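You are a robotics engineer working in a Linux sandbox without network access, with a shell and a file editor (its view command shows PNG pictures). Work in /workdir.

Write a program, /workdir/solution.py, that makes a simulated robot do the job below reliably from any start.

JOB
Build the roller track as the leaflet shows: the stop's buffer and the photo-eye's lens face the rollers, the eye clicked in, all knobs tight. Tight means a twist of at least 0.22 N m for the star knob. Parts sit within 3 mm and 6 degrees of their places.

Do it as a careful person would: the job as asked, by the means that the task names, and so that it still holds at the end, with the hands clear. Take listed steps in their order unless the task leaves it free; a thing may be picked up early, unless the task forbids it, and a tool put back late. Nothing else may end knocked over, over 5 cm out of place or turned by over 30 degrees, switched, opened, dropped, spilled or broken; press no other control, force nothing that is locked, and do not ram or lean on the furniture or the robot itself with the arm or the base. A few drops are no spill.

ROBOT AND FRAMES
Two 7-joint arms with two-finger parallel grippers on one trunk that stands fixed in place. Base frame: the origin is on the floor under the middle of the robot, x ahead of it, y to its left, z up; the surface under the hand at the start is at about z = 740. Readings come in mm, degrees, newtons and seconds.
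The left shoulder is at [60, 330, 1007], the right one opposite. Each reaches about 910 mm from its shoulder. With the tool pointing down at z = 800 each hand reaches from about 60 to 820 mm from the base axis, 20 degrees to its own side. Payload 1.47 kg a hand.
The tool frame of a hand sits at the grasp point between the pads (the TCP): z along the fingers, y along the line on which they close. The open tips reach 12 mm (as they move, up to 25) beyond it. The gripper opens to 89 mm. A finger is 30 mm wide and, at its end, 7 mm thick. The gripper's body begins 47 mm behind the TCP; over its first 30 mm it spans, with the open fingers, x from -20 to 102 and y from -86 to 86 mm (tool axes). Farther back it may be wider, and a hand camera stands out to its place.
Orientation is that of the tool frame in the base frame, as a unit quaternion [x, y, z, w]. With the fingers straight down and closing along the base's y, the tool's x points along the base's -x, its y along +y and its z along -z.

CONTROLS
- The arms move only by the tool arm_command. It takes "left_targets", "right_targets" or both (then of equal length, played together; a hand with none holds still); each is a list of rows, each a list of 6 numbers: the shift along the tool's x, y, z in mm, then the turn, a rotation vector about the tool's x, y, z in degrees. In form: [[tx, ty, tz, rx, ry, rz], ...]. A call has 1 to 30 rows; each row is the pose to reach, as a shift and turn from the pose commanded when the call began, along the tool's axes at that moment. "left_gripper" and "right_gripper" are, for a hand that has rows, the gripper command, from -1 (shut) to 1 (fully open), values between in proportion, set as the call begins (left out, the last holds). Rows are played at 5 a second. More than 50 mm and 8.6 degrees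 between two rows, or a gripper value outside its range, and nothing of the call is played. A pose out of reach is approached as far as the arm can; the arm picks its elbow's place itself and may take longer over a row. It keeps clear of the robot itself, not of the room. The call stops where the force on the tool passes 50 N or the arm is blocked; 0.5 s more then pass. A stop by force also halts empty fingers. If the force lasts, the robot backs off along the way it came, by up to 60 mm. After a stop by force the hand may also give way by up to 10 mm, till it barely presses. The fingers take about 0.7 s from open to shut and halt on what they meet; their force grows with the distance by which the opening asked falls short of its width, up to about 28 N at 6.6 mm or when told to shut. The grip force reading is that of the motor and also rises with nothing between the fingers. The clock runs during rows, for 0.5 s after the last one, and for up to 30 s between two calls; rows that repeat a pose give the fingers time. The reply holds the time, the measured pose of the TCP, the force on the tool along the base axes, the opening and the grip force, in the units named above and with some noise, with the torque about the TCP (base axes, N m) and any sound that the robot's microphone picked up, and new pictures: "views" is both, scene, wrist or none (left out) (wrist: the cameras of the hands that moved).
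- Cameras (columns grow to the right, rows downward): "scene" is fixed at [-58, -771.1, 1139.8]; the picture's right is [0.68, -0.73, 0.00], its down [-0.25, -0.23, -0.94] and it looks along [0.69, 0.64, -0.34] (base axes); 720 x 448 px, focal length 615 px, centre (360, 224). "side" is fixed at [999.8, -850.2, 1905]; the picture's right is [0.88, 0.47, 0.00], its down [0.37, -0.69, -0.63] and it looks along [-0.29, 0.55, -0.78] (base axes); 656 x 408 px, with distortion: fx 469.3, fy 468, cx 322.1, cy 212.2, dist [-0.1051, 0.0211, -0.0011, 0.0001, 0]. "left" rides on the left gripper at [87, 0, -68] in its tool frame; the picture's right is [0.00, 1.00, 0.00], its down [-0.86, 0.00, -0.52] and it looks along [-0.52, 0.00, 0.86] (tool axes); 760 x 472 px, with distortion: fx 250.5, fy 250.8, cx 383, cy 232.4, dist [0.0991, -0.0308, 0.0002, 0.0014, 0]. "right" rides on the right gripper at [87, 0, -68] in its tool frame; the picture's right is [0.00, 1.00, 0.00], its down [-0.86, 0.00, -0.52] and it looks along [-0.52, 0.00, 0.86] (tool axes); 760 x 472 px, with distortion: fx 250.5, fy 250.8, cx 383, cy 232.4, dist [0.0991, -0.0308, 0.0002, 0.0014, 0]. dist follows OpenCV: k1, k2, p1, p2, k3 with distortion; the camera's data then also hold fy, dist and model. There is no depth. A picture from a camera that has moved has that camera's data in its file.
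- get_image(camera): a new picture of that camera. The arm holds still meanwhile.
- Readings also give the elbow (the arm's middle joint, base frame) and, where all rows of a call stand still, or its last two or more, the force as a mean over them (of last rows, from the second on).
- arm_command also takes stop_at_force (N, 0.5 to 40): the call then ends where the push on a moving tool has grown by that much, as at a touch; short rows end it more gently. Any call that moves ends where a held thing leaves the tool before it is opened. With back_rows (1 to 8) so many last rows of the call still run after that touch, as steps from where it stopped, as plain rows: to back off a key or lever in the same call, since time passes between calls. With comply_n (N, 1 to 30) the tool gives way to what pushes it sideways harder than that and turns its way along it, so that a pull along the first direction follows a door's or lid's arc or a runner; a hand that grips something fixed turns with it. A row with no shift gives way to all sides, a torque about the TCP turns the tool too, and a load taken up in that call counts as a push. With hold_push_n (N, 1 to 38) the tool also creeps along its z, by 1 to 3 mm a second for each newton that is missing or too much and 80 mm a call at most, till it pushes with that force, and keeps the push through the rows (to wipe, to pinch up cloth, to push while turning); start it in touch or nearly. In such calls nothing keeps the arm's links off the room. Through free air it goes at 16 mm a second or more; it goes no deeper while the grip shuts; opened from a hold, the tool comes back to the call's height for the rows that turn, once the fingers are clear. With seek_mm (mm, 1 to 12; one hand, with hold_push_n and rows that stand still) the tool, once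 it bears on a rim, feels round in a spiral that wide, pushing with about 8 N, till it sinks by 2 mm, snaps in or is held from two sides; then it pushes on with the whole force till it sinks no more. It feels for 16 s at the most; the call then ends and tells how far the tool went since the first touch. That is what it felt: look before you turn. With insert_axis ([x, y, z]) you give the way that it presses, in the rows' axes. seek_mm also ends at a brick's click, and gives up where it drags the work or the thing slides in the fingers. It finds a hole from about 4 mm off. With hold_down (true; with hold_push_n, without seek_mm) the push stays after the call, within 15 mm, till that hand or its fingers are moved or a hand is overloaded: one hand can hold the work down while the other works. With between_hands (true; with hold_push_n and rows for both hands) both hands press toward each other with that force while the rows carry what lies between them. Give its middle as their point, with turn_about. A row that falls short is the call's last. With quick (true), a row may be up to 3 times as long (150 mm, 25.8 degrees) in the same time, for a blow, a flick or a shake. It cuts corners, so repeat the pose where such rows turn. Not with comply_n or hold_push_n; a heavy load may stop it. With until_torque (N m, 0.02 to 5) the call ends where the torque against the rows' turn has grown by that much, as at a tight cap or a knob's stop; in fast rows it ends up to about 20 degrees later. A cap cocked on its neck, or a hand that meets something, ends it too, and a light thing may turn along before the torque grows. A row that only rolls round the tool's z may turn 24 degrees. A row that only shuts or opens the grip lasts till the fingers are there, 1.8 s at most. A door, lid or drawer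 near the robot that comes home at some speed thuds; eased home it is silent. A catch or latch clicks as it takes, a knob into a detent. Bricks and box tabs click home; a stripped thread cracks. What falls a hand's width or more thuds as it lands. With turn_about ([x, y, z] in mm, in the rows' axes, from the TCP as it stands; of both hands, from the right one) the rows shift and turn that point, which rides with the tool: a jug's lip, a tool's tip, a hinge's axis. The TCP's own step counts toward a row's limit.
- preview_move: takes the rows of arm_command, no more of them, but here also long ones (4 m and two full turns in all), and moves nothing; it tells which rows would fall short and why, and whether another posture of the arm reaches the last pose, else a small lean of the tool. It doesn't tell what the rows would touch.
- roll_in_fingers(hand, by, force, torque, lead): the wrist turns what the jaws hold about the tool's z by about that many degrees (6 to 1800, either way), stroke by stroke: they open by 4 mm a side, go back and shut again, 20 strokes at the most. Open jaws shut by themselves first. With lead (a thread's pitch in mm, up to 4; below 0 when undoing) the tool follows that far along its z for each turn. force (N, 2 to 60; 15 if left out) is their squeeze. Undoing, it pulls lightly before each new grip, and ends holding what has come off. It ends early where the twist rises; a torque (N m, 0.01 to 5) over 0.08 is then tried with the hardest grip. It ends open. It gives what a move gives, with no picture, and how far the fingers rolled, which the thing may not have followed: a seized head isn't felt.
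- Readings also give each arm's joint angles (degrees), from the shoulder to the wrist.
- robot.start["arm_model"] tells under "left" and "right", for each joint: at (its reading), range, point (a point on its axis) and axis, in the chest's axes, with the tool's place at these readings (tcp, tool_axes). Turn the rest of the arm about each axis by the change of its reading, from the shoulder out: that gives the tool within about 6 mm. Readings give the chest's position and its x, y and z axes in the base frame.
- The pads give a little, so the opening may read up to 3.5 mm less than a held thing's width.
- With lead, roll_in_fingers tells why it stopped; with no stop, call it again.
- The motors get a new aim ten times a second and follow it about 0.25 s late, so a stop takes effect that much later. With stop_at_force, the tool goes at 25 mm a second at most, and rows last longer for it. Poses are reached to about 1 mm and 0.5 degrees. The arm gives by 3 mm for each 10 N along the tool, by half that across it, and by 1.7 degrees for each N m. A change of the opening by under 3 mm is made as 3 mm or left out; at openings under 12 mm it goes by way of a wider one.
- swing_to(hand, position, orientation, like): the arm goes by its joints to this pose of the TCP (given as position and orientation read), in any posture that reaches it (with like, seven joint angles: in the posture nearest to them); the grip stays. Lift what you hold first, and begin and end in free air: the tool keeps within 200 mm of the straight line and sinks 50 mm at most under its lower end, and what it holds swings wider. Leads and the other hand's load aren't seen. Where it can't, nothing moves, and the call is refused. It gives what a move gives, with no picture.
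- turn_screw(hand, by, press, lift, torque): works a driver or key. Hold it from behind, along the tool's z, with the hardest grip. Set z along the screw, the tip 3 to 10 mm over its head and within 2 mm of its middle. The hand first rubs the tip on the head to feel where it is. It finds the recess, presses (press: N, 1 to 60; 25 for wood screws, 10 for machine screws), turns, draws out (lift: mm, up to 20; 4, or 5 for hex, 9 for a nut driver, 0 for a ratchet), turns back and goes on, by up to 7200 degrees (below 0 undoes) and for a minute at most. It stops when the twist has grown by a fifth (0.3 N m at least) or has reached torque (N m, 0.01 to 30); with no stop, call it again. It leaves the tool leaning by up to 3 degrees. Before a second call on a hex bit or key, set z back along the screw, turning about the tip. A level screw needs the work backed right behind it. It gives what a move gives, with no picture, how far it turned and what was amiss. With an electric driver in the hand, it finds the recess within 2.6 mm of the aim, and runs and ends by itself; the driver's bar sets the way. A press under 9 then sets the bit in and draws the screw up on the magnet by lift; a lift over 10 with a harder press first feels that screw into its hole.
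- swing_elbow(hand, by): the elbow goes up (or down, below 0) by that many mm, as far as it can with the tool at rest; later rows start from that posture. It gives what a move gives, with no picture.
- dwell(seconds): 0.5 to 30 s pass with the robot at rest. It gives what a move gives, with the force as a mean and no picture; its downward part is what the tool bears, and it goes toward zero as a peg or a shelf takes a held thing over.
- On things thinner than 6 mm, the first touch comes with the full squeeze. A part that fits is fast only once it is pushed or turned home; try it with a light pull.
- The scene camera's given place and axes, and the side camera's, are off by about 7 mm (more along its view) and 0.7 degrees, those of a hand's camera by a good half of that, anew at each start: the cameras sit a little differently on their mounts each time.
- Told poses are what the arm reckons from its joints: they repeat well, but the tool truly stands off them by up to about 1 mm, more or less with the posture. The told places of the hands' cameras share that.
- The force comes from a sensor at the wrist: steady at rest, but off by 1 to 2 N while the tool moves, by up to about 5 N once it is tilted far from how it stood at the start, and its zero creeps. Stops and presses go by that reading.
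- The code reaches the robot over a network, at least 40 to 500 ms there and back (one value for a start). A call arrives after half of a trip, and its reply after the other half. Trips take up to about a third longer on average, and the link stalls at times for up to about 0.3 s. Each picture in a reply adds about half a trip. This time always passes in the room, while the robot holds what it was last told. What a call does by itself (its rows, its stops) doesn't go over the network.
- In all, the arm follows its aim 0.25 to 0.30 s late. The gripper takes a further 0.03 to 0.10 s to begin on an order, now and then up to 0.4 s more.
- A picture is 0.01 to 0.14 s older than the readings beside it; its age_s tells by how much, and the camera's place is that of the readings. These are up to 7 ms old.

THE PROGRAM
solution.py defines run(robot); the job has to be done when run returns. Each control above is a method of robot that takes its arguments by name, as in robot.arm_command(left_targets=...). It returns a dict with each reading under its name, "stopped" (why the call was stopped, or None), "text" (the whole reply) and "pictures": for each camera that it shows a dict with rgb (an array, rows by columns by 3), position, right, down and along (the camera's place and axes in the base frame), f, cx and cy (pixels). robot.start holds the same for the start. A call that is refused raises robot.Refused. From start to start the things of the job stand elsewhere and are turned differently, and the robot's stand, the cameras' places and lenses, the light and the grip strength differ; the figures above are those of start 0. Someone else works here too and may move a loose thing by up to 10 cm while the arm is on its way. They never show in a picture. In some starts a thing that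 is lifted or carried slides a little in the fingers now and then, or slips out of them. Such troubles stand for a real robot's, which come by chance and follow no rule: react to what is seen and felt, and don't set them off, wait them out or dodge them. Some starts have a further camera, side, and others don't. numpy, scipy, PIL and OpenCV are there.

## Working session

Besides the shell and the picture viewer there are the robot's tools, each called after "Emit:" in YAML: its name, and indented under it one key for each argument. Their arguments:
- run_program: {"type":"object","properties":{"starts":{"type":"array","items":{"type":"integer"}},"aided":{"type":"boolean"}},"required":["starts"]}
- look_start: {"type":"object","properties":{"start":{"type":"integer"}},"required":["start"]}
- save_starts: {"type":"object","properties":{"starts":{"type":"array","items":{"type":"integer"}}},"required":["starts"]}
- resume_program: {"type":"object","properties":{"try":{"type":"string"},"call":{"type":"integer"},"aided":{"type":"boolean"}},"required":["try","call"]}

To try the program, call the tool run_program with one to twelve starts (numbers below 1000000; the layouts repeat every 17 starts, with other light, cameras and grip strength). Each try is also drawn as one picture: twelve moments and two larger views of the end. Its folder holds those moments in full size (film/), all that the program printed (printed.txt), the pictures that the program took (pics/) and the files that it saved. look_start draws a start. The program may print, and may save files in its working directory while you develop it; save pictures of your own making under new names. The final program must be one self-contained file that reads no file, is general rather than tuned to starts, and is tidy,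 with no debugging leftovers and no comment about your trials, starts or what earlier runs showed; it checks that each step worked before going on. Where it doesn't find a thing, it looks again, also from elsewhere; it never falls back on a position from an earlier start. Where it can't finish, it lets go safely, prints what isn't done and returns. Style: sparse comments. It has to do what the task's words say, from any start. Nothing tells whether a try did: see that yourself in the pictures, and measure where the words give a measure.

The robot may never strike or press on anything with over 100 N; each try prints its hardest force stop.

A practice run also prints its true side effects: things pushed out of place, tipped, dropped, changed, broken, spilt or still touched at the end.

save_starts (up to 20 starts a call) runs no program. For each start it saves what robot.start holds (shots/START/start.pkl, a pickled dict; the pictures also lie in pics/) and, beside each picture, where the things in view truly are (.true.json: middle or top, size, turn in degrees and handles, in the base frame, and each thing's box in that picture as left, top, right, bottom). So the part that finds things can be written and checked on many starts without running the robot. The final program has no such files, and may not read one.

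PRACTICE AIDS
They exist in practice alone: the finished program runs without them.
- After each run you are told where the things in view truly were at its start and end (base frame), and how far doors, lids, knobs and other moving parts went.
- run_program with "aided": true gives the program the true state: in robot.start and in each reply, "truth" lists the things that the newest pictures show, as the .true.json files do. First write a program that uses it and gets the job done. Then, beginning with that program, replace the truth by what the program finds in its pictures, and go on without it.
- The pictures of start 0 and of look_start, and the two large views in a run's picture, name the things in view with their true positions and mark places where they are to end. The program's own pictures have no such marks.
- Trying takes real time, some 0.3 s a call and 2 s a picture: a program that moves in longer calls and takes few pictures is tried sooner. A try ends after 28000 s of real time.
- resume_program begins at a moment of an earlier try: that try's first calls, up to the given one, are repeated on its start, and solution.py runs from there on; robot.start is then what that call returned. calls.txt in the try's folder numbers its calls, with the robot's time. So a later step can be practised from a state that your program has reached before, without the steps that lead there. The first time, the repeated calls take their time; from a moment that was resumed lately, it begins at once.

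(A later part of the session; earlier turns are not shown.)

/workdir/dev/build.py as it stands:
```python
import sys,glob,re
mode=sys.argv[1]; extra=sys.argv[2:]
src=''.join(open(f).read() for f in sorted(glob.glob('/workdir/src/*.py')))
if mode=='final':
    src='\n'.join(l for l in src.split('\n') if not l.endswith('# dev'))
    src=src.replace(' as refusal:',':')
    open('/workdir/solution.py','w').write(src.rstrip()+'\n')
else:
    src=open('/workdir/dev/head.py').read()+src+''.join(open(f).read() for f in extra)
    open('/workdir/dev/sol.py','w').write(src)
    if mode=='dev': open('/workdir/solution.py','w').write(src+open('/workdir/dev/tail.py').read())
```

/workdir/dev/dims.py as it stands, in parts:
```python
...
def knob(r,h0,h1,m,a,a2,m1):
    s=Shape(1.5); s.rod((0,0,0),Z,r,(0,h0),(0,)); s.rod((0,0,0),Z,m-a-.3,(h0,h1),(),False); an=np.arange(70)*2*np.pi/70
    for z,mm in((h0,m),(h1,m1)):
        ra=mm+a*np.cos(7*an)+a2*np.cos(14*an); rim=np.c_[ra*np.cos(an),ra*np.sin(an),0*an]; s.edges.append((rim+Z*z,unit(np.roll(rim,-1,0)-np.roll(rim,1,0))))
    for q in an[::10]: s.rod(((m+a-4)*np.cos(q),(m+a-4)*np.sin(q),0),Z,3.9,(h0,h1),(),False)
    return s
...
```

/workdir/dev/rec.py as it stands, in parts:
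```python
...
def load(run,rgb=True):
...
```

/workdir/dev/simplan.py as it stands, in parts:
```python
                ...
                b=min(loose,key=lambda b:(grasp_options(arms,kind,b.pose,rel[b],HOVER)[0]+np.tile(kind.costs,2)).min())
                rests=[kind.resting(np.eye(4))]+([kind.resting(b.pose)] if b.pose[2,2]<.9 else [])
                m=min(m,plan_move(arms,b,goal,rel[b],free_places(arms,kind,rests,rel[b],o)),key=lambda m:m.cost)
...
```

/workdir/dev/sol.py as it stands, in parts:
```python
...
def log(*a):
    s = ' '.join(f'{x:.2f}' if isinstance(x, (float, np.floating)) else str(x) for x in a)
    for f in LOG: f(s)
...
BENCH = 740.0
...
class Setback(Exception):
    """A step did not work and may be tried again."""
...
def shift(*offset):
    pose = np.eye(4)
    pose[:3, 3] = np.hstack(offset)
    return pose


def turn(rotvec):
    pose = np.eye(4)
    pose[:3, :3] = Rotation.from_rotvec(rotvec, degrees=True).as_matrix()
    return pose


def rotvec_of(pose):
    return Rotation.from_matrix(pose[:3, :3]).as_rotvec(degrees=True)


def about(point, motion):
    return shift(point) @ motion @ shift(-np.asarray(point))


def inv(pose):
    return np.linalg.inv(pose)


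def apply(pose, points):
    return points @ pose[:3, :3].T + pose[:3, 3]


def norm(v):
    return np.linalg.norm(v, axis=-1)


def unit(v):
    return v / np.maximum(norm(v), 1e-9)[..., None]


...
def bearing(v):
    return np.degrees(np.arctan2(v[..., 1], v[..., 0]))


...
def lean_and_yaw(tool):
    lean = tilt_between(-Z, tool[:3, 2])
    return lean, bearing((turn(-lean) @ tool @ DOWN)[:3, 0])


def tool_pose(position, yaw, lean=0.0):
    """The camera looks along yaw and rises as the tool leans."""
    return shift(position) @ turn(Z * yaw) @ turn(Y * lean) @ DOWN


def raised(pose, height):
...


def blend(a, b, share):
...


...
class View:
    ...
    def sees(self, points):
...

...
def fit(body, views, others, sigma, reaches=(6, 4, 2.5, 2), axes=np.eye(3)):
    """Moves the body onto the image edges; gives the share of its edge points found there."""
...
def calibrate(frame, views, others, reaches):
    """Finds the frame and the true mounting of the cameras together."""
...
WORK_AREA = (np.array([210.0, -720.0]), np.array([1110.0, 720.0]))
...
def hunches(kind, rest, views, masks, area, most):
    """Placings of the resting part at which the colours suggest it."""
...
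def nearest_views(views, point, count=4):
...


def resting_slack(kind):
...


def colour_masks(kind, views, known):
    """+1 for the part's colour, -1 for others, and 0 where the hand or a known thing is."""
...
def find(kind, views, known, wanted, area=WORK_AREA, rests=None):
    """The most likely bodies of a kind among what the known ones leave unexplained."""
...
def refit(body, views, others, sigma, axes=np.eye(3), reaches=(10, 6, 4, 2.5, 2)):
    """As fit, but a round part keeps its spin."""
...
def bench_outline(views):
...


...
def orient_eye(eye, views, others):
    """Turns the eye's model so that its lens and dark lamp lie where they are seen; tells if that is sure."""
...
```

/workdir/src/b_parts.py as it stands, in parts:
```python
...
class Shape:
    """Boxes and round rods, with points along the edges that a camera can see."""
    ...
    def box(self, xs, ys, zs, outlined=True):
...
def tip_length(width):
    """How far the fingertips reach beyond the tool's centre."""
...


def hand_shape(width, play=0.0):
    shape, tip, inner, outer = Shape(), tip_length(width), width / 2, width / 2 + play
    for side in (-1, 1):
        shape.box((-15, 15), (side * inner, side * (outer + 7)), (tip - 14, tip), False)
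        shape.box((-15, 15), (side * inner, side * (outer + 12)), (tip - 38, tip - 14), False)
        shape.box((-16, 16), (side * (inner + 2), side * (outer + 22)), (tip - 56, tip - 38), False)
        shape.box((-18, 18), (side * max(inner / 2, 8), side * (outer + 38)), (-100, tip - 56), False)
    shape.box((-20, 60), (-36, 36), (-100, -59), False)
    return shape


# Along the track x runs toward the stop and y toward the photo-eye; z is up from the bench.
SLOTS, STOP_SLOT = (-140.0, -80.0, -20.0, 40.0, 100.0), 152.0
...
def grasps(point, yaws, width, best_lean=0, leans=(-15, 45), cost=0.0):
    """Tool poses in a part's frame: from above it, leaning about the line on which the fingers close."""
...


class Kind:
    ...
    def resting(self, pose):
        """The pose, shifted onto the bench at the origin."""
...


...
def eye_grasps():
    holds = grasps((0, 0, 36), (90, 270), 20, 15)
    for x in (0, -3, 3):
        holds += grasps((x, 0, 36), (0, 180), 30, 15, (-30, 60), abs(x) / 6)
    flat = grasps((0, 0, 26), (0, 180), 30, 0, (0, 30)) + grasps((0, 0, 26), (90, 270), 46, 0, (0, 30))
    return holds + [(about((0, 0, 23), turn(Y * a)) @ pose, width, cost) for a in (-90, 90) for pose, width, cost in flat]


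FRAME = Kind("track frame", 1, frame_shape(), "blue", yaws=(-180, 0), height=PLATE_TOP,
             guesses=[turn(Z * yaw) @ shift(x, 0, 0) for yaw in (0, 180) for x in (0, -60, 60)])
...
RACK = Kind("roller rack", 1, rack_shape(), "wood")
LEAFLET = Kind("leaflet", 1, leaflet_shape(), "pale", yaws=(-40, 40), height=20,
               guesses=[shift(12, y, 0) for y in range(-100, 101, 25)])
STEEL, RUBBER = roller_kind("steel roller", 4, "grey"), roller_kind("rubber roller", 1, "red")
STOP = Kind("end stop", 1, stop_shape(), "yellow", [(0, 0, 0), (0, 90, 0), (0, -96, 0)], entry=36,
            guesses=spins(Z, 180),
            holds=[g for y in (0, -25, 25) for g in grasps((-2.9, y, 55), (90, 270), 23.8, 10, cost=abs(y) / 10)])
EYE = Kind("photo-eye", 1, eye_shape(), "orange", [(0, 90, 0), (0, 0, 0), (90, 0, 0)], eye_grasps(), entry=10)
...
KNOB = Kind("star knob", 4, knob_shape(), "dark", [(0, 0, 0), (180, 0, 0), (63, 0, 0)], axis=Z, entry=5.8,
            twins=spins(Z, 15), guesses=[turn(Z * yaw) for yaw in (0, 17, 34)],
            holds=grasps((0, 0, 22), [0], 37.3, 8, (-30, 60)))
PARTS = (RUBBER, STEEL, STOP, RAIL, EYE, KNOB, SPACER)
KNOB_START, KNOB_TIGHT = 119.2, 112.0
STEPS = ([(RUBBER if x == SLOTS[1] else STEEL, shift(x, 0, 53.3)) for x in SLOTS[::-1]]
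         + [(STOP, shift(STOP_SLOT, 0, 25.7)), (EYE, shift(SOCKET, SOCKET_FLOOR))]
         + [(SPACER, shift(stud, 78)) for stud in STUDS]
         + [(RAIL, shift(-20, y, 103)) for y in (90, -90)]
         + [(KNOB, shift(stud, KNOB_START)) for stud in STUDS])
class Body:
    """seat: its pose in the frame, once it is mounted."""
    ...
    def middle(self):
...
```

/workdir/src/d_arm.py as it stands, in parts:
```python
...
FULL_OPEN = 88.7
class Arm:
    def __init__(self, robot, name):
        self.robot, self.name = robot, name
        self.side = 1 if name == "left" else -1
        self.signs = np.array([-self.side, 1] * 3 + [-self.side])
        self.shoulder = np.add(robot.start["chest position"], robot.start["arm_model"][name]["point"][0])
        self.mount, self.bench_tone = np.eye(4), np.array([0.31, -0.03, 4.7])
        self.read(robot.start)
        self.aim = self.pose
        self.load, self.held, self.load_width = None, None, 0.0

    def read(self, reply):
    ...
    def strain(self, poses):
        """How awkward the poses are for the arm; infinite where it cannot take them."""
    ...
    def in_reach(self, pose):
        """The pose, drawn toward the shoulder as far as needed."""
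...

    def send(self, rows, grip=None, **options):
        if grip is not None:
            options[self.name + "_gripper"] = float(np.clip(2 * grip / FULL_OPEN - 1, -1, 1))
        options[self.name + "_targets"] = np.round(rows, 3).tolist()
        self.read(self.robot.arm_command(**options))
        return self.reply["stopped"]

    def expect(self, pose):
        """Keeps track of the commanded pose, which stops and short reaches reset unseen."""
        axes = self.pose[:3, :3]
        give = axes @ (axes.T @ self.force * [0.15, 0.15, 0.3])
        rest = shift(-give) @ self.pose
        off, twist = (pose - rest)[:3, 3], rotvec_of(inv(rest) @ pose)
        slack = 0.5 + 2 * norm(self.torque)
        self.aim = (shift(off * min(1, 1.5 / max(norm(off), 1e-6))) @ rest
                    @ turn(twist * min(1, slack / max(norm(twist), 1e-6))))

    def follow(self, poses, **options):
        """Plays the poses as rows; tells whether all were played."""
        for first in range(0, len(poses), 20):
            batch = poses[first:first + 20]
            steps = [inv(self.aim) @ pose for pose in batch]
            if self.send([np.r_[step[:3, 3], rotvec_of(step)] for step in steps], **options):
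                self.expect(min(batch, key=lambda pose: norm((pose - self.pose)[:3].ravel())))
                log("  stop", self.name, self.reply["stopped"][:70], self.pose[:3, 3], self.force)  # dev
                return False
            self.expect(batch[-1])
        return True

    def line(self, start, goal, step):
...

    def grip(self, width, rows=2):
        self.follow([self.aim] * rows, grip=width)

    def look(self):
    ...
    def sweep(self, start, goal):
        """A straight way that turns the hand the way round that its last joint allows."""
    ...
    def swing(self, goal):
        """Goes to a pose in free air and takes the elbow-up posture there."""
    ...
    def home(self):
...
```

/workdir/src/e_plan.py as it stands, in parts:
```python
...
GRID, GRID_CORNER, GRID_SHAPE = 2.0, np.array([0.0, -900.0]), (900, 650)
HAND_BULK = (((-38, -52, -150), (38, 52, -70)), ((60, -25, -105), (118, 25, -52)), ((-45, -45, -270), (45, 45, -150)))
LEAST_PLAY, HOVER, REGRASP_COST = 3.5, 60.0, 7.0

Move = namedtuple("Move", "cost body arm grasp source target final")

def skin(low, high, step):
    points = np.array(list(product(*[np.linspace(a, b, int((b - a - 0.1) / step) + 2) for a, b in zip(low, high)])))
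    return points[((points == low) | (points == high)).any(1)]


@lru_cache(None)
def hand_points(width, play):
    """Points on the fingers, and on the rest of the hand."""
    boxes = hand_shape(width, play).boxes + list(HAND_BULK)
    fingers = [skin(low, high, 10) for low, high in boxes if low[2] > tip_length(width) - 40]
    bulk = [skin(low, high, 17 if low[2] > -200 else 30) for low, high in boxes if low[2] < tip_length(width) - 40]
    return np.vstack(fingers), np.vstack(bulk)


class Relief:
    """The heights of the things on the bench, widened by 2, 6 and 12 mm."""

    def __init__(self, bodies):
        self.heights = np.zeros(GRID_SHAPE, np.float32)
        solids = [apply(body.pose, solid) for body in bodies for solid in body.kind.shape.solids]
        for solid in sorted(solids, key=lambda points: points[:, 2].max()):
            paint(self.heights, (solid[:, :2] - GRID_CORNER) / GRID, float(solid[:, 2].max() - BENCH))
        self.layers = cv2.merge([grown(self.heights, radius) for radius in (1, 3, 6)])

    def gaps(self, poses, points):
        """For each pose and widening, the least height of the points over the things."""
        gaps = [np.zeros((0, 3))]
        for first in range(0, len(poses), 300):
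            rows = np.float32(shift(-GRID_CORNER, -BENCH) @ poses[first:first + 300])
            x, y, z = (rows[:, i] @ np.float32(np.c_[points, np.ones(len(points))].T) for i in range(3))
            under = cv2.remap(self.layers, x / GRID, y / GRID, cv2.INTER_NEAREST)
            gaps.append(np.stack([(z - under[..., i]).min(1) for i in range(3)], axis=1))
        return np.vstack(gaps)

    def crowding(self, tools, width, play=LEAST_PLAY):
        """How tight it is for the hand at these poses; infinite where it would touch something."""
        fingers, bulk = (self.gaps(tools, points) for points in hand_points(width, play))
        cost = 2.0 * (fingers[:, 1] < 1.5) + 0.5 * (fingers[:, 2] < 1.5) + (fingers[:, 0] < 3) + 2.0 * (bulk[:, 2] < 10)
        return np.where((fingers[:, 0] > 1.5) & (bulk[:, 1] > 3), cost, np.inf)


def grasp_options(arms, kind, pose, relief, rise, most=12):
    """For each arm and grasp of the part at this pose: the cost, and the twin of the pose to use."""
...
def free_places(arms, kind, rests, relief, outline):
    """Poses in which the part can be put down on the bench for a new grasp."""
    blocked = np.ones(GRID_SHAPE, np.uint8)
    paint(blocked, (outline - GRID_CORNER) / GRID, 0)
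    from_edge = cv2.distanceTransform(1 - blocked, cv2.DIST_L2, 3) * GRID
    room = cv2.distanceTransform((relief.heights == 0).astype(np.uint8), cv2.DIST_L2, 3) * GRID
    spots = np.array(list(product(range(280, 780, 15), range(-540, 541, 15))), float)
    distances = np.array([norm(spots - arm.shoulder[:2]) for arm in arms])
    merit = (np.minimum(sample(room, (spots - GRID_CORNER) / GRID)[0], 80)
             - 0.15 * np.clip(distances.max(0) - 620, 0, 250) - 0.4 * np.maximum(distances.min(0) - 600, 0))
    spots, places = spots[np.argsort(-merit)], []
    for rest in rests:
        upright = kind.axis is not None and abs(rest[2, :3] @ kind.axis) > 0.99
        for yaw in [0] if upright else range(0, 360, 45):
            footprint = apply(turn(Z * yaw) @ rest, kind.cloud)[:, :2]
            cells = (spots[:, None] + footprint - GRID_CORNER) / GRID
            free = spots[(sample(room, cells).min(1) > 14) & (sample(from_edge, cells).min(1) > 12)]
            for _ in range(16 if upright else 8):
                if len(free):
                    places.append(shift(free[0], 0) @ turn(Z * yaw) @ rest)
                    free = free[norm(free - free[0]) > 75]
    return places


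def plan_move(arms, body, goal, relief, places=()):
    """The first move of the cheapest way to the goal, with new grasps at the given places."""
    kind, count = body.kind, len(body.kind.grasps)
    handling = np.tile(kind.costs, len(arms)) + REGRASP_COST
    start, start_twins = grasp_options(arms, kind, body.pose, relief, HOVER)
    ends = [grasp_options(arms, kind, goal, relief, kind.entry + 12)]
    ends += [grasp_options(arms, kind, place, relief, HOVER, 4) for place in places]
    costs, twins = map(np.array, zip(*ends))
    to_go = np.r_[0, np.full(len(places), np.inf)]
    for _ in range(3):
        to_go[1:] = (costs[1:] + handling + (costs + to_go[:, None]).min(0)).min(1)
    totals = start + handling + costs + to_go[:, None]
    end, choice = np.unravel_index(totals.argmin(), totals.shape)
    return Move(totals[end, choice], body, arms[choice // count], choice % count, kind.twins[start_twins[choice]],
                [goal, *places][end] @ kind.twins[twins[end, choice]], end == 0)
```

View /workdir/v/a.png

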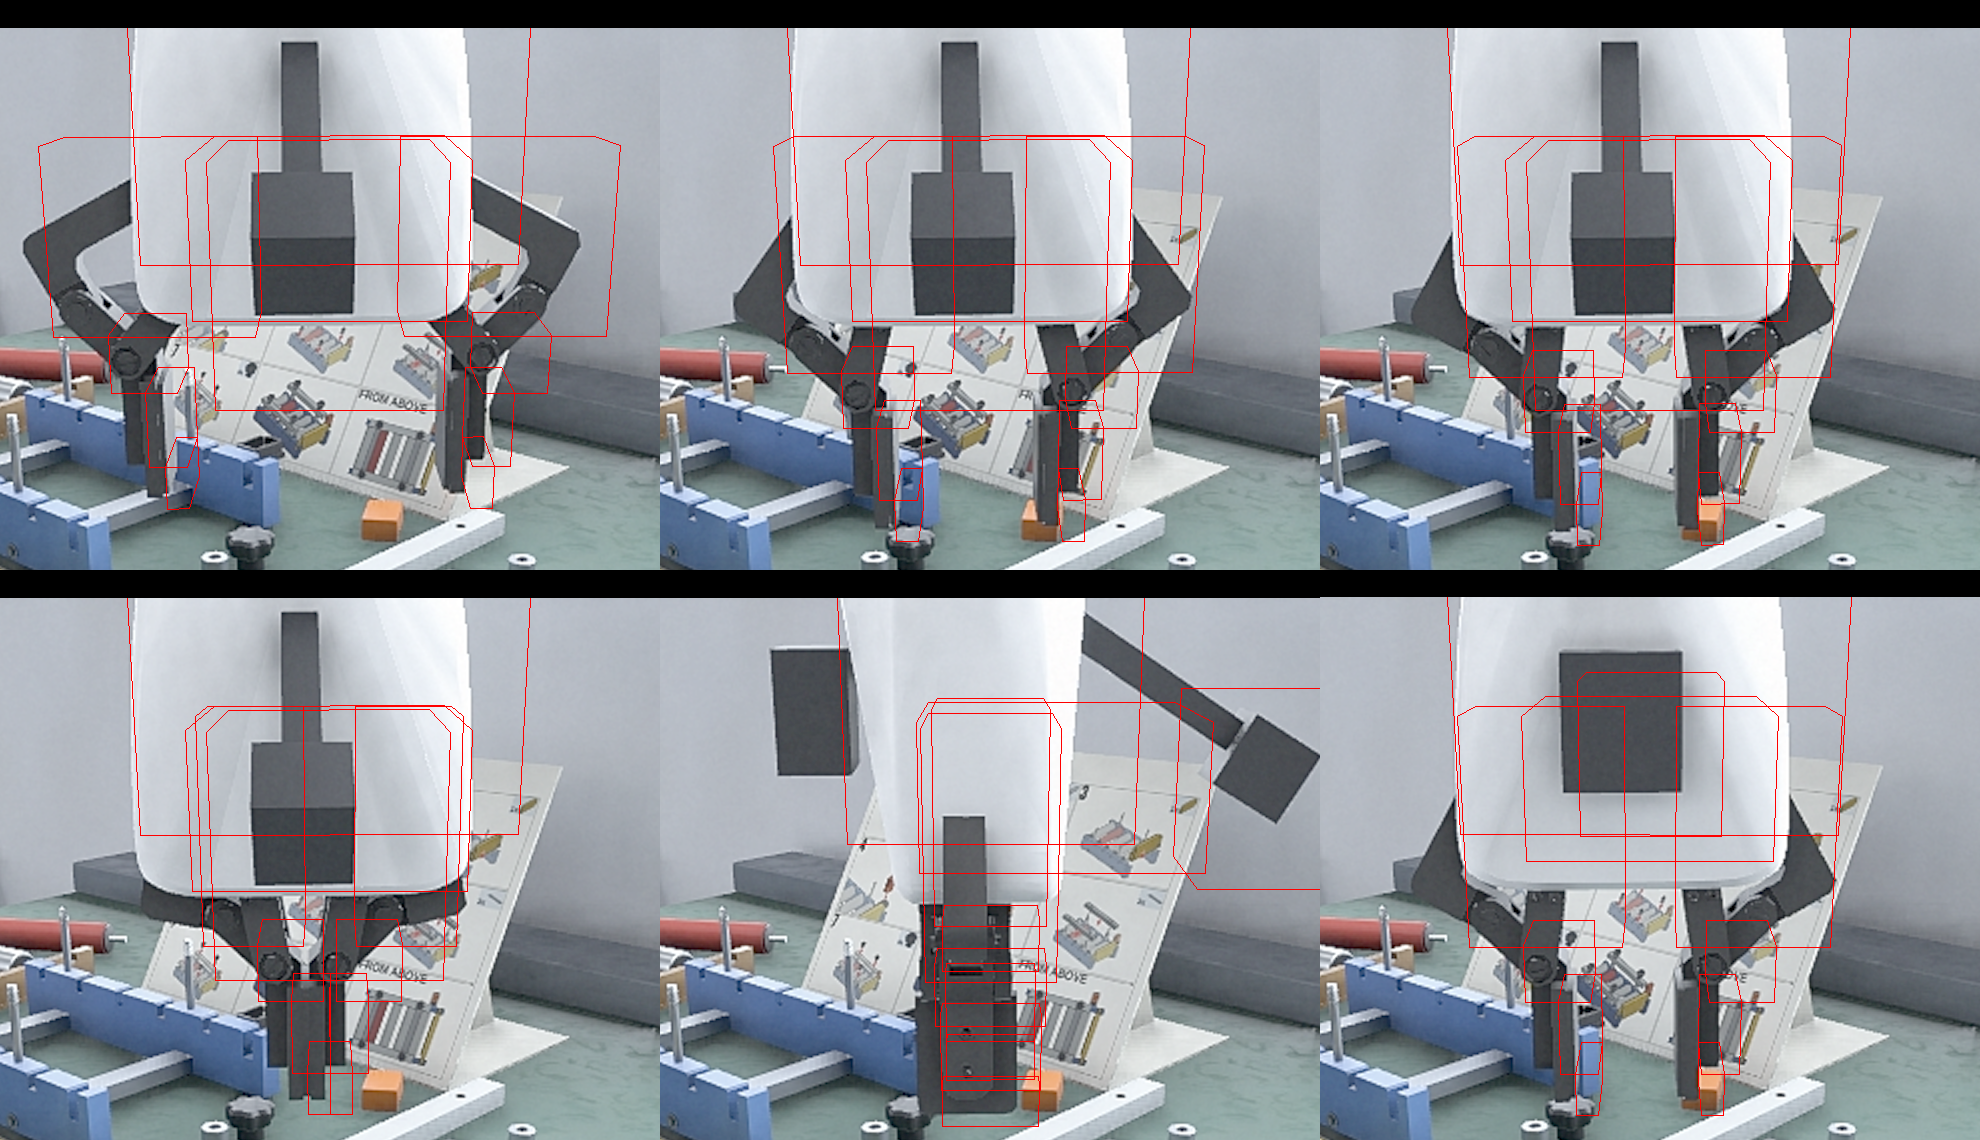

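```bash
cd /workdir && python3 - <<'E'
p='src/b_parts.py'; s=open(p).read()
a=s.index('def hand_shape'); b=s.index('# Along the track')
s=s[:a]+'''def hand_shape(width):
    """The parts of the hand that its own camera sees."""
    shape, tip, inner = Shape(), tip_length(width), width / 2
    for side in (-1, 1):
        shape.box((-15, 15), (side * inner, side * (inner + 7)), (tip - 14, tip), False)
        shape.box((-15, 15), (side * inner, side * (inner + 12)), (tip - 38, tip - 14), False)
        shape.box((-16, 16), (side * (inner + 2), side * (inner + 22)), (tip - 56, tip - 38), False)
        shape.box((-18, 18), (side * max(inner / 2, 8), side * (inner + 38)), (-100, tip - 56), False)
    shape.box((-20, 60), (-36, 36), (-100, -59), False)
    return shape


'''+s[b:]
s=s.replace("flat = grasps((0, 0, 26), (0, 180), 30, 0, (0, 30)) + grasps((0, 0, 26), (90, 270), 46, 0, (0, 30))","flat = grasps((0, 0, 26), (0, 180), 30, 0, (0, 60)) + grasps((0, 0, 26), (90, 270), 46, 0, (0, 60))")
open(p,'w').write(s)

p='src/e_plan.py'; s=open(p).read()
a=s.index('HAND_BULK ='); b=s.index('LEAST_PLAY,')
s=s[:a]+'''HAND_BOXES = (((-24, -52, -100), (24, 52, -46)), ((-38, -54, -150), (38, 54, -100)), ((-48, -48, -290), (48, 48, -150)),
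              ((-63, -20, -133), (-30, 20, -88)), ((30, -7, -140), (90, 7, -90)), ((70, -17, -104), (112, 17, -62)))
FINGER_STEPS = ((15, 7, 0, 11), (15, 12.5, 11, 38), (14, 21, 38, 50), (14, 33, 50, 62), (8, 50, 62, 95))
'''+s[b:]
a=s.index('def skin'); b=s.index('class Relief')
s=s[:a]+'''def skin(low, high, step):
    axes = [np.linspace(a, b, int((abs(b - a) - 0.1) / step) + 2) for a, b in zip(low, high)]
    points = np.array(list(product(*axes)))
    return points[((points == low) | (points == high)).any(1)]


@lru_cache(None)
def hand_points(width, play):
    """Points on the fingers, open by that much on each side of the width, and on the rest of the hand."""
    tip, inner = tip_length(width), width / 2
    steps = [skin((-half, side * inner, tip - high), (half, side * (inner + play + thick), tip - low), 10 + low / 9)
             for half, thick, low, high in FINGER_STEPS for side in (-1, 1)]
    return np.vstack(steps[:4]), np.vstack(steps[4:] + [skin(*box, 17 if box[0][2] > -200 else 32) for box in HAND_BOXES])


'''+s[b:]
a=s.index('def plan_move')
s=s[:a]+'''def plan_move(arms, body, goal, relief, places=(), later=None, skew=0):
    """The first move of the cheapest way to the goal, with new grasps at the given places.

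    With the relief of a later time, the part is only put aside for then. With a skew, the
    closing fingers turn it by that angle."""
    kind, count = body.kind, len(body.kind.grasps)
    handling = np.tile(kind.costs, len(arms)) + REGRASP_COST
    skewed = about(body.middle(), turn(Z * skew)) @ body.pose
    start, start_twins = grasp_options(arms, kind, skewed, relief, HOVER)
    ends = [grasp_options(arms, kind, goal, later or relief, kind.entry + 12)]
    ends += [grasp_options(arms, kind, place, later or relief, HOVER, 4) for place in places]
    costs, twins = map(np.array, zip(*ends))
    to_go = np.r_[0, np.full(len(places), np.inf)]
    for _ in range(3):
        to_go[1:] = (costs[1:] + handling + (costs + to_go[:, None]).min(0)).min(1)
    totals = start + handling + costs + to_go[:, None]
    totals[0] += np.inf if later or skew else 0
    end, choice = np.unravel_index(totals.argmin(), totals.shape)
    return Move(totals[end, choice], body, arms[choice // count], choice % count,
                inv(body.pose) @ skewed @ kind.twins[start_twins[choice]],
                [goal, *places][end] @ kind.twins[twins[end, choice]], end == 0)


'''
open(p,'w').write(s)
E
cat > src/f_job.py <<'E'
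# ---------------------------------------------------------------- the job

FRAME_SLACK = [3, 3, 0.4, 0.06, 0.06, 1.5]
TIGHT_TORQUE, PITCH = 0.36, 1.25
SEARCH_OFFSETS = ((0, 0), (0, 0), (0.9, 0), (-0.9, 0), (0, 0.9), (0, -0.9), (1.3, 1.3), (-1.3, -1.3), (1.3, -1.3), (-1.3, 1.3))


class Unfinished(Exception):
    """The job cannot be finished."""


class Job:
    def __init__(self, robot):
        self.arms = [Arm(robot, name) for name in ("left", "right")]
        self.bodies, self.frame, self.outline = [], None, None
        self.working = None

    def loose(self, kind):
        return [body for body in self.bodies if body.kind is kind and body.seat is None]

    def missing(self, kind):
        return kind.count - sum(body.kind is kind for body in self.bodies)

    def relief(self, *without):
        return Relief([body for body in self.bodies if body not in without])

    # ------------------------------------------------------------ getting about

    def route(self, arm, goal):
        """A way to the goal that keeps the hand and its load clear of everything."""
        relief = self.relief(arm.load)
        points = np.vstack(hand_points(round(arm.width / 10) * 10, 3))
        if arm.load:
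            points = np.vstack([points, apply(arm.held, arm.load.kind.cloud)])
        best, best_gap = None, -np.inf
        for inward, height in product((0, 70, 140, 220), range(800, 1060, 25)):
            corners = []
            for pose in (arm.aim, goal):
                pull = inward * unit((arm.shoulder - pose[:3, 3]) * [1, 1, 0]) * (pose[0, 3] > 560)
                corners.append(arm.in_reach(shift(pull + Z * max(height - pose[2, 3], 0)) @ pose))
            across = [arm.in_reach(pose) for pose in arm.sweep(*corners)]
            fine = np.array([blend(a, b, s) for a, b in zip(corners[:1] + across, across) for s in (0.3, 0.65, 1)])
            slopes = np.array([blend(a, b, s) for a, b in zip((arm.aim, goal), corners) for s in np.arange(1, 9) / 8])
            floor = relief.gaps(np.array([arm.aim, goal]), points)[:, 0].min()
            gap = min(relief.gaps(fine, points)[:, 2].min() - 12,
                      (fine[:, 2] @ np.c_[points, np.ones(len(points))].T).min() - BENCH - 48,
                      relief.gaps(slopes, points)[:, 0].min() - min(floor, 5) + 1)
            if gap > best_gap:
                best_gap, best = gap, across
                if norm((corners[0] - arm.aim)[:3, 3]) > 2:
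                    best = arm.line(arm.aim, corners[0], 35) + corners[:1] + best
                if norm((corners[1] - goal)[:3, 3]) > 2:
                    best = best + corners[1:] + arm.line(corners[1], goal, 25)
            if gap > 0:
                break
        log("  route", arm.name, goal[:3, 3], "inward", inward, "height", height, "gap", best_gap, len(best))  # dev
        if best_gap < -15:
            raise Setback("no clear way")
        return best + [goal]

    def travel(self, arm, goal, opening=None):
        if self.working not in (None, arm):
            self.travel(self.working, self.working.home())
        self.working = arm
        if opening is not None:
            arm.opening = opening
        if not arm.follow(self.route(arm, goal)):
            raise Setback("stopped on the way")
        self.check_load(arm)

    def check_load(self, arm):
        if arm.load:
            arm.load.pose = arm.pose @ arm.held
            if abs(arm.width - arm.load_width) > 4:
                raise Setback("lost the " + arm.load.kind.name)

    # ------------------------------------------------------------ looking

    def overview(self, arm, extra=False):
        side = arm.side
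        if extra:
            return [tool_pose([260, 480 * side, 930], 180, 5), tool_pose([480, 560 * side, 920], 180 + 30 * side, 25),
                    tool_pose([720, 480 * side, 900], 180, 35), tool_pose([330, 150 * side, 930], 180 - 60 * side, 10)]
        return [tool_pose([500, 400 * side, 950], 180, 25), tool_pose([650, 400 * side, 950], 180, 33),
                tool_pose([470, 130 * side, 960], 180 - 20 * side, 25)]

    def tour(self, arm, poses):
        views = []
        for pose in poses:
            try:
                self.travel(arm, arm.in_reach(pose), FULL_OPEN)
                views.append(arm.look())
            except Setback:
                continue
        return views

    def survey(self):
        views = []
        for arm in self.arms:
            arm.swing(arm.home())
            views.append(arm.look())
        for arm in self.arms:
            views += self.tour(arm, self.overview(arm))
            places = hunches(FRAME, FRAME.rests[0], views, colour_masks(FRAME, views, []), WORK_AREA, 1)
            x, y = places[0][1][:2, 3] if places else (500, 0)
            side = arm.side
            views += self.tour(arm, [tool_pose([x - 40, y + 60 * side, 940], 90 * side, 10),
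                                     tool_pose([x - 40, y + 120 * side, 940], -90 * side, 10),
                                     tool_pose([x, y + 40 * side, 930], 180 - 25 * side, 25),
                                     tool_pose([x + 50, y + 100 * side, 915], 180 - 25 * side, 30)])
        self.find_frame(views)
        x, y = self.frame.pose[:2, 3]
        self.bodies += find(LEAFLET, views, self.bodies, 1, (np.array([x + 100, y - 400]), np.array([x + 600, y + 400])))
        self.bodies += find(RACK, views, self.bodies, 1)
        self.outline = bench_outline(views)
        self.find_parts(views)
        for arm in self.arms[::-1]:
            if any(self.missing(kind) for kind in PARTS):
                views += self.tour(arm, self.overview(arm, True))
                self.find_parts(views)
        for body in self.bodies:
            if body.kind in PARTS:
                refit(body, nearest_views(views, body.middle()) or views, self.bodies, resting_slack(body.kind))
            if body.kind is EYE:
                body.oriented = orient_eye(body, views, self.bodies)
            log("have", body.kind.name, body.middle(), bearing(body.pose[:, 0]))  # dev

    def find_frame(self, views):
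        guesses = [Body(FRAME, place @ guess @ FRAME.rests[0]) for guess in FRAME.guesses
                   for _, place in hunches(FRAME, FRAME.rests[0], views, colour_masks(FRAME, views, []), WORK_AREA, 1)]
        guesses.sort(key=lambda body: -fit(body, views, [], resting_slack(FRAME), (20, 14, 10, 7)))
        for frame in guesses:
            for arm in self.arms:
                arm.mount = np.eye(4)
            for view in views:
                view.place(10)
            score = calibrate(frame, views, [], (14, 10, 7, 4, 2.5, 2))
            log("frame", score, frame.pose[:3, 3], bearing(frame.pose[:, 0]))  # dev
            if score > 0.62:
                self.frame, self.bodies = frame, [frame]
                return
        raise Unfinished("the track frame was not found")

    def find_parts(self, views):
        for kind in PARTS:
            if self.missing(kind):
                usual = kind.rests[:2 if kind in (STEEL, RUBBER) else 1]
                self.bodies += find(kind, views, self.bodies, self.missing(kind), rests=usual)

    def search(self, kind, near=None):
        """Looks for a missing part, first near the given place and then all over the bench."""
        tours = [(arm, self.overview(arm, extra)) for extra in (False, True) for arm in self.arms]
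        if near is not None:
            arm = min(self.arms, key=lambda arm: norm(arm.shoulder - near))
            ahead = bearing(near - arm.shoulder)
            tours.insert(0, (arm, [shift(near[:2], 0) @ turn(Z * ahead) @ tool_pose([-70, -1.5 * yaw, 920], 180 + yaw, 22)
                                   for yaw in (-45, 45)]))
        views, wanted = [], self.missing(kind)
        for arm, poses in tours:
            views += self.tour(arm, poses)
            found = find(kind, views, self.bodies, wanted)
            self.bodies += found
            log("search", kind.name, [body.middle() for body in found])  # dev
            if found:
                return

    def track_frame(self, view):
        before = self.frame.pose
        score = fit(self.frame, [view], self.bodies, FRAME_SLACK, (8, 4, 2.5, 2))
        log("  frame", score, (inv(before) @ self.frame.pose)[:3, 3], rotvec_of(inv(before) @ self.frame.pose))  # dev
        if score < 0.45:
            self.frame.pose = before
            raise Setback("the frame is not where it was")
        seen, (x, y) = self.frame.pose, self.frame.pose[:2, 3]
        self.frame.pose = shift(x, y, BENCH) @ turn(Z * bearing(seen[:, 0]))
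        for body in self.bodies:
            if body.seat is not None:
                body.pose = self.frame.pose @ body.seat
        return seen

    def measure_load(self, arm, view):
        """Finds how the part sits between the fingers."""
        body, nominal = arm.load, arm.pose @ arm.held
        closing = np.abs(arm.held[1, :3]).round()
        sigma = np.r_[4 - 3.6 * closing, 0.4 + 6 * closing + 12 * Z * (body.kind is KNOB)]
        body.pose = nominal
        score = refit(body, [view], [], sigma, nominal[:3, :3])
        change = inv(arm.pose) @ body.pose @ inv(arm.held)
        log("  load", score, apply(change, apply(arm.held, body.kind.middle)) - apply(arm.held, body.kind.middle), rotvec_of(change))  # dev
        if score < 0.3:
            body.pose = nominal
        arm.held = inv(arm.pose) @ body.pose

    def identify_eye(self, eye):
        """Looks at the photo-eye from its corners until its lens and top are known."""
        views = []
        for yaw in bearing(eye.pose[:, 1]) + np.array([45, 225, 135, 315, 0, 180, 90, 270]):
            options = [(arm, shift(eye.middle()) @ turn(Z * yaw) @ tool_pose([back, 0, height], 0, lean))
                       for arm in self.arms for back, height, lean in
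                       ((0, 70, 0), (0, 70, -15), (30, 90, 0), (-60, 90, -15), (-170, 80, 60))]
            costs = [arm.strain(pose) + self.relief().crowding(pose[None], FULL_OPEN, 10)[0] for arm, pose in options]
            if np.isfinite(min(costs)):
                arm, pose = options[np.argmin(costs)]
                views += self.tour(arm, [pose])
                if refit(eye, views, self.bodies, resting_slack(EYE)) < 0.4:
                    self.lose(eye)
                if orient_eye(eye, views, self.bodies):
                    break
        eye.oriented = True

    def lose(self, body):
        self.bodies.remove(body)
        self.search(body.kind, body.middle())
        raise Setback("the " + body.kind.name + " was not where it had been")

    # ------------------------------------------------------------ handling

    def widest_play(self, body, tool, width):
        relief = self.relief(body)
        for play in (14, 9, 6):
            if relief.crowding(tool[None], width, play)[0] <= relief.crowding(tool[None], width)[0] + 0.5 < np.inf:
                return play
        return LEAST_PLAY

    def pick(self, move):
        arm, body, kind = move.arm, move.body, move.body.kind
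        grasp, width = kind.grasps[move.grasp], kind.widths[move.grasp]
        self.travel(arm, raised(body.pose @ move.source @ grasp, HOVER), FULL_OPEN)
        before = body.pose
        score = refit(body, [arm.look()], self.bodies, resting_slack(kind))
        log("  seen", kind.name, score, body.middle() - apply(before, kind.middle), rotvec_of(body.pose @ inv(before)))  # dev
        if score < 0.42:
            self.lose(body)
        tool = body.pose @ move.source @ grasp
        arm.opening = width + 2 * self.widest_play(body, tool, width)
        arm.move(raised(tool, 40), rest=2)
        if not arm.lower(tool, 7):
            raise Setback("the fingers met something")
        arm.grip(0, 3)
        log("  gripped", arm.width, (arm.pose - tool)[:3, 3], arm.force)  # dev
        if abs(arm.width - width + 1) > 3:
            raise Setback("missed the " + kind.name)
        arm.load, arm.held, arm.load_width = body, inv(grasp), width
        arm.move(raised(arm.aim, 15), 8, 0)

    def let_go(self, arm, height=45):
        body = arm.load
        body.pose = arm.pose @ arm.held
        arm.load = None
        arm.grip(arm.load_width + 2 * min(6, self.widest_play(body, arm.pose, arm.load_width)))
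        arm.move(arm.in_reach(raised(arm.aim, height)), 15, 0)

    def put_down(self, arm, place):
        self.travel(arm, raised(place @ inv(arm.held), HOVER))
        self.measure_load(arm, arm.look())
        tool = place @ inv(arm.held)
        arm.move(raised(tool, 45))
        arm.lower(raised(tool, -4), 4, (4,))
        self.check_load(arm)
        log("  put down", (arm.pose - tool)[:3, 3], arm.force)  # dev
        if arm.pose[2, 3] - tool[2, 3] > 4:
            raise Setback("the place is not free")
        body = arm.load
        self.let_go(arm)
        body.pose = shift(body.middle()[:2] - apply(place, body.kind.middle)[:2], 0) @ place

    def insert(self, arm, seat):
        body, entry = arm.load, arm.load.kind.entry
        for offset in SEARCH_OFFSETS:
            for _ in range(3):
                planned = self.frame.pose @ seat @ inv(arm.held)
                if norm((planned - arm.aim)[:2, 3]) > 25:
                    self.travel(arm, raised(planned, entry + 12))
                else:
                    arm.move(raised(planned, entry + 12), 15)
                view = arm.look()
                self.check_load(arm)
                self.measure_load(arm, view)
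                tool = self.track_frame(view) @ shift(offset, 0) @ seat @ inv(arm.held)
                if norm((tool - planned)[:3, 3]) < 4 and norm(rotvec_of(inv(tool) @ planned)) < 4:
                    break
            bias = arm.settle([raised(tool, entry + height) for height in (9, 6, 3.5)])
            arm.lower(bias @ raised(tool, -3), 6, (entry + 3, 3))
            left = arm.pose[2, 3] - tool[2, 3]
            log("  lowered", offset, "left", left, "of", entry, inv(self.frame.pose)[:3, :3] @ (arm.pose - tool)[:3, 3], arm.force, arm.torque)  # dev
            if 1.5 < left < entry - 3 or body.kind is EYE and left < entry - 3:
                arm.lower(bias @ raised(tool, -14), 30 if body.kind is EYE else 14, (14,))
                left = arm.pose[2, 3] - tool[2, 3]
                log("  pressed", "left", left, arm.force, arm.reply["text"][-300:] if body.kind is EYE else "")  # dev
            self.check_load(arm)
            if left < 2:
                return
            arm.move(raised(arm.aim, entry + 6 - left), 8, 0)
        raise Setback("the " + body.kind.name + " does not go in")

    def verify(self, arm, body, seat):
        view = arm.look()
        goal = self.track_frame(view) @ seat
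        body.pose = goal
        score = refit(body, [view], self.bodies, [3, 3, 3, 2, 2, 12 if body.kind is KNOB else 2])
        off = body.middle() - apply(goal, body.kind.middle)
        log("  verify", body.kind.name, score, off, rotvec_of(inv(goal) @ body.pose))  # dev
        body.seat = seat
        body.pose = self.frame.pose @ seat

    # ------------------------------------------------------------ knobs

    def best_stroke(self, knob):
        """The arm, grasp, first yaw and angle with which the knob is turned quickest."""
        relief, yaws, strokes = self.relief(knob), np.arange(0, -360, -4), []
        for arm, lean in product(self.arms, (0, 8, 15, 22, 30)):
            grasp = tool_pose((0, 0, 22), 0, lean) @ shift(0, 0, 8 - tip_length(37.3))
            tools = np.array([shift(knob.pose[:3, 3]) @ turn(Z * yaw) @ grasp for yaw in yaws])
            fine = np.isfinite(arm.strain(raised(tools, 25)) + relief.crowding(raised(tools, -7), 37.3, 5))
            for first in np.nonzero(fine & ~np.roll(fine, 1))[0]:
                angle = 4 * np.roll(fine, -first).argmin() - 8
                pace = angle / (5 + angle / (20 if lean else 60)) * (1 + 0.1 * (arm is self.working))
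                strokes.append((pace, arm, grasp, yaws[first] - 2, angle))
        if not strokes:
            raise Setback("the knob is out of reach")
        return max(strokes, key=lambda stroke: stroke[0])[1:]

    def tighten(self, knob):
        arm, grasp, yaw, angle = self.best_stroke(knob)
        log("  strokes", arm.name, lean_and_yaw(grasp)[0], yaw, angle)  # dev

        def start():
            return shift(knob.pose[:3, 3]) @ turn(Z * yaw) @ grasp

        def turned(pose, a, b, step):
            return [pose @ inv(grasp) @ turn(-Z * t) @ grasp for t in np.linspace(a, b, int(abs(b - a) / step) + 2)[1:]]

        quick = 23.5 if grasp[2, 2] < -0.999 else 8
        self.travel(arm, raised(start(), 25), 37.3 + 2 * 7)
        self.track_frame(arm.look())
        if not arm.lower(start(), 7):
            raise Setback("the fingers met something")
        arm.opening, done = 0, 0
        while done < 360 * 12:
            arm.grip(0, 2)
            log("  knob", done, arm.width, arm.force, arm.torque)  # dev
            first = raised(arm.aim, -1.2)
            arm.move(first, rest=0)
            first = arm.aim
            fast = np.clip((KNOB_START - KNOB_TIGHT - 1) / PITCH * 360 - done, 0, angle)
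            poses = (turned(first, 0, fast, quick) if fast > 0 else []) + (turned(first, fast, angle, 8) if fast < angle else [])
            tight = not arm.follow(poses, until_torque=TIGHT_TORQUE)
            reached = -bearing((grasp @ inv(first) @ arm.pose @ inv(grasp))[:, 0]) % 360
            log("  turned", reached, arm.width, arm.force, arm.torque)  # dev
            done += reached
            arm.grip(37.3 + 2 * 5, 1)
            knob.seat = knob.seat.copy()
            knob.seat[2, 3] = KNOB_TIGHT if tight else max(KNOB_TIGHT, KNOB_START - done / 360 * PITCH)
            knob.pose = self.frame.pose @ knob.seat
            if tight:
                log("  tight after", done / 360)  # dev
                arm.move(arm.in_reach(raised(arm.aim, 40)), 15, 0)
                return
            arm.follow(turned(arm.aim, 0, -reached, quick))
            arm.move(start(), rest=0)
        raise Setback("the knob does not get tight")

    # ------------------------------------------------------------ steps

    def staging_places(self, body, relief, every_rest=False):
        kind = body.kind
        rests = [kind.resting(np.eye(4))] + ([kind.resting(body.pose)] if body.pose[2, 2] < 0.9 else [])
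        return free_places(self.arms, kind, rests + kind.rests * every_rest, relief, self.outline)

    def choose_move(self, kind, goal):
        reliefs = {body: self.relief(body) for body in self.loose(kind)}
        best = min((plan_move(self.arms, body, goal, relief) for body, relief in reliefs.items()), key=lambda m: m.cost)
        for every_rest, skews in ((False, [0]), (True, [0, 15, -15, 28, -28] if kind is EYE else [0])):
            for (body, relief), skew in product(reliefs.items(), skews):
                if best.cost > (1000 if every_rest else 2 * REGRASP_COST + 4):
                    places = self.staging_places(body, relief, every_rest)
                    best = min(best, plan_move(self.arms, body, goal, relief, places, skew=skew), key=lambda m: m.cost)
        return best

    def make_room(self, step):
        """Puts aside the parts that could no longer be gripped once this step is done."""
        kind, seat = STEPS[step]
        coming = Body(kind, self.frame.pose @ seat)
        for later_kind, later_seat in {k: s for k, s in STEPS[step + 1:]}.items():
            for body in self.loose(later_kind):
                later = Relief([b for b in self.bodies if b is not body] + [coming])
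                now = self.relief(body)
                costs = [(grasp_options(self.arms, later_kind, body.pose, relief, HOVER)[0]
                          + np.tile(later_kind.costs, 2)).min() for relief in (now, later)]
                if costs[1] > costs[0] + REGRASP_COST:
                    move = plan_move(self.arms, body, self.frame.pose @ later_seat, now,
                                     self.staging_places(body, later), later)
                    log("aside", later_kind.name, costs, move.cost, move.target[:3, 3])  # dev
                    if np.isfinite(move.cost):
                        self.pick(move)
                        self.put_down(move.arm, move.target)

    def advance(self, kind, seat):
        """Makes one move toward mounting a part; tells whether the seat is now filled."""
        if not self.loose(kind):
            self.search(kind)
        if not self.loose(kind):
            raise Setback("no " + kind.name + " was found")
        for body in self.loose(kind):
            if not body.oriented:
                self.identify_eye(body)
        move = self.choose_move(kind, self.frame.pose @ seat)
        log("move", kind.name, seat[:3, 3], move.arm.name, "cost", move.cost, "from", move.body.middle(), "to", move.target[:3, 3], "lean", norm(lean_and_yaw(move.target @ kind.grasps[move.grasp])[0]))  # dev
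        if not np.isfinite(move.cost):
            raise Setback("the " + kind.name + " cannot be gripped")
        twin_seat = inv(self.frame.pose) @ move.target
        self.pick(move)
        if not move.final:
            self.put_down(move.arm, move.target)
            return False
        self.insert(move.arm, twin_seat)
        self.let_go(move.arm)
        self.verify(move.arm, move.body, seat)
        if kind is KNOB:
            self.tighten(move.body)
        return True

    def recover(self):
        for arm in self.arms:
            if arm.load and abs(arm.width - arm.load_width) < 4:
                raise Unfinished("holding")
            body, arm.load = arm.load, None
            if arm is self.working:
                arm.grip(max(arm.width + 8, 30))
                arm.move(arm.in_reach(raised(arm.aim, 50)), 15, 0)
            if body:
                self.bodies.remove(body)
                self.search(body.kind, body.middle())

    def build(self):
        self.survey()
        for step, (kind, seat) in enumerate(STEPS):
            for _ in range(7):
                try:
                    if kind is STOP:
                        self.make_room(step)
                    if self.advance(kind, seat):
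                        break
                except Setback as setback:
                    log("SETBACK", setback); print(step, setback)  # dev
                    self.recover()
            else:
                raise Unfinished("the " + kind.name + " is not mounted")


def run(robot):
    job = Job(robot)
    try:
        job.build()
    except Unfinished as trouble:
        print("Not done:", trouble)
    job.travel(job.working, job.working.home())
E
python3 - <<'E'
p='/workdir/src/d_arm.py'; s=open(p).read()
a=s.index('    def send(self'); b=s.index('    def expect')
s=s[:a]+'''    def send(self, rows, **options):
        options[self.name + "_gripper"] = float(np.clip(2 * self.opening / FULL_OPEN - 1, -1, 1))
        options[self.name + "_targets"] = np.round(rows, 3).tolist()
        self.read(self.robot.arm_command(**options))
        return self.reply["stopped"]

'''+s[b:]
s=s.replace("        self.aim = self.pose\n","        self.aim, self.opening = self.pose, FULL_OPEN\n",1)
s=s.replace('''    def grip(self, width, rows=2):
        self.follow([self.aim] * rows, grip=width)
''','''    def grip(self, opening, rows=2):
        self.opening = opening
        self.follow([self.aim] * rows)

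    def lower(self, goal, force, slow_at=()):
        """Goes down until it meets that force, slowly near the given heights over the goal."""
        start, poses = self.aim, []
        total = height = max(norm((goal - start)[:3, 3]), 0.1)
        while height > 0:
            height -= 1.5 if any(-3 < height - h < 6 for h in slow_at) else 4.5
            poses.append(blend(goal, start, max(height, 0) / total))
        return self.follow(poses, stop_at_force=force)

    def settle(self, poses):
        """Steps through the poses, making up for the arm's errors; gives the correction that it found."""
        bias = self.aim @ inv(self.pose)
        for pose in poses:
            self.move(bias @ pose, 15)
            log("   settle", (self.pose - pose)[:3, 3], rotvec_of(self.pose @ inv(pose)))  # dev
            bias = self.aim @ inv(self.pose)
        return bias
''')
s=s.replace("range(0, len(poses), 20)","range(0, len(poses), 30)").replace("poses[first:first + 20]","poses[first:first + 30]")
open(p,'w').write(s)
E
grep -n "first" src/d_arm.py; python3 dev/build.py dev; python3 -c "import solution"; cd dev; sed -i 's/rests=\[kind/rests=[kind/' simplan.py; python3 simplan.py
```

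```text
80:        for first in range(0, len(poses), 30):
81:            batch = poses[first:first + 30]
34 0 2  | stee l1/13>8 | stee l2/13>13 | stee l2/13>13 | rubb l2/11>13 | stee l1/8>13 | end  l1/8>8 | phot r22/0>0@366,-402 r14/60>30 | spac l5/0>0 | spac r5/0>0 | spac r5/0>0 | spac r5/0>0 | guid r1/15>15 | guid r0/0>0 | star l0/8>8 | star r0/8>8 | star r0/8>8 | star l0/0>0
36 2 2  | stee l1/8>8 | stee l2/13>13 | stee l2/8>13 | rubb l2/13>18 | stee l1/7>13 | end  l3/8>8 | phot r22/0>0@482,-538 r15/38>52@370,195 r0/0>0 | spac r5/8>8 | spac r5/0>0 | spac r5/0>0 | spac r5/15>15 | guid r0/0>0 | guid r8/15>15 | star r0/8>8 | star r0/8>8 | star r0/8>8 | star r4/15>15
37 3 2  | stee l1/8>13 | stee l1/8>13 | stee l2/13>13 | rubb l3/13>13 | stee l1/8>13 | end  NOPLAN | phot r20/38>52@460,-15 r4/15>15 | spac r5/37>37 | spac r5/22>22 | spac r5/15>15 | spac l5/0>0 | guid r15/45>45 | guid r0/0>0 | star l0/15>15 | star r0/15>15 | star r0/8>8 | star r0/15>15
44 10 1  | stee l1/13>8 | stee l1/8>13 | stee l2/10>10 | rubb l1/8>13 | stee r5/8>13 | end  r1/8>8 | phot r17/52>38@370,105 r1/8>8 | spac r5/15>15 | spac r5/0>0 | spac l5/0>0 | spac r5/8>8 | guid r0/0>0 | guid NOPLAN | star r0/8>8 | star r0/8>8 | star r0/8>8 | star r0/8>8
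47 13 1  | stee l0/7>8 | stee l1/19>18 | stee l2/13>13 | rubb l1/5>13 | stee l1/8>13 | end  r1/8>8 | phot r20/30>60@430,60 l4/15>15 | spac l5/0>0 | spac r6/30>30 | spac r7/45>45 | spac r5/8>8 | guid l1/8>8 | guid NOPLAN | star l0/8>8 | star r0/22>22 | star r2/22>22 | star r0/8>8
48 14 2  | stee l1/13>8 | stee l2/0>10 | stee l2/8>13 | rubb l7/17>18 | stee l1/8>13 | end  r1/8>8 | phot r36/45>45@513,-500 r20/38>52@460,105 r6/22>22 | spac l3/8>8 | spac r5/22>22 | spac r5/15>15 | spac none | guid l6/37>37 | guid r2/0>0 | star l2/8>8 | star r0/22>22 | star r0/15>15 | star r0/22>22
49 15 1  | stee l1/8>8 | stee l2/8>13 | stee l2/13>13 | rubb l6/22>24 | stee l1/8>13 | end  r1/8>8 | phot r22/30>60@415,15 l2/22>22 | spac r6/45>45 | spac r5/15>15 | spac r5/8>8 | spac l3/0>0 | guid l5/15>15 | guid r0/0>0 | star r3/37>37 | star r0/15>15 | star r0/8>8 | star r0/8>8
50 16 1  | stee l0/7>8 | stee l1/8>13 | stee l2/13>13 | rubb l1/8>13 | stee none | end  l1/8>8 | phot r15/52>38@310,60 l0/8>8 | spac l5/15>15 | spac r5/0>0 | spac r5/0>0 | spac r5/0>0 | guid r0/8>8 | guid r0/0>0 | star r0/8>8 | star r0/8>8 | star r0/8>8 | star r0/8>8
```

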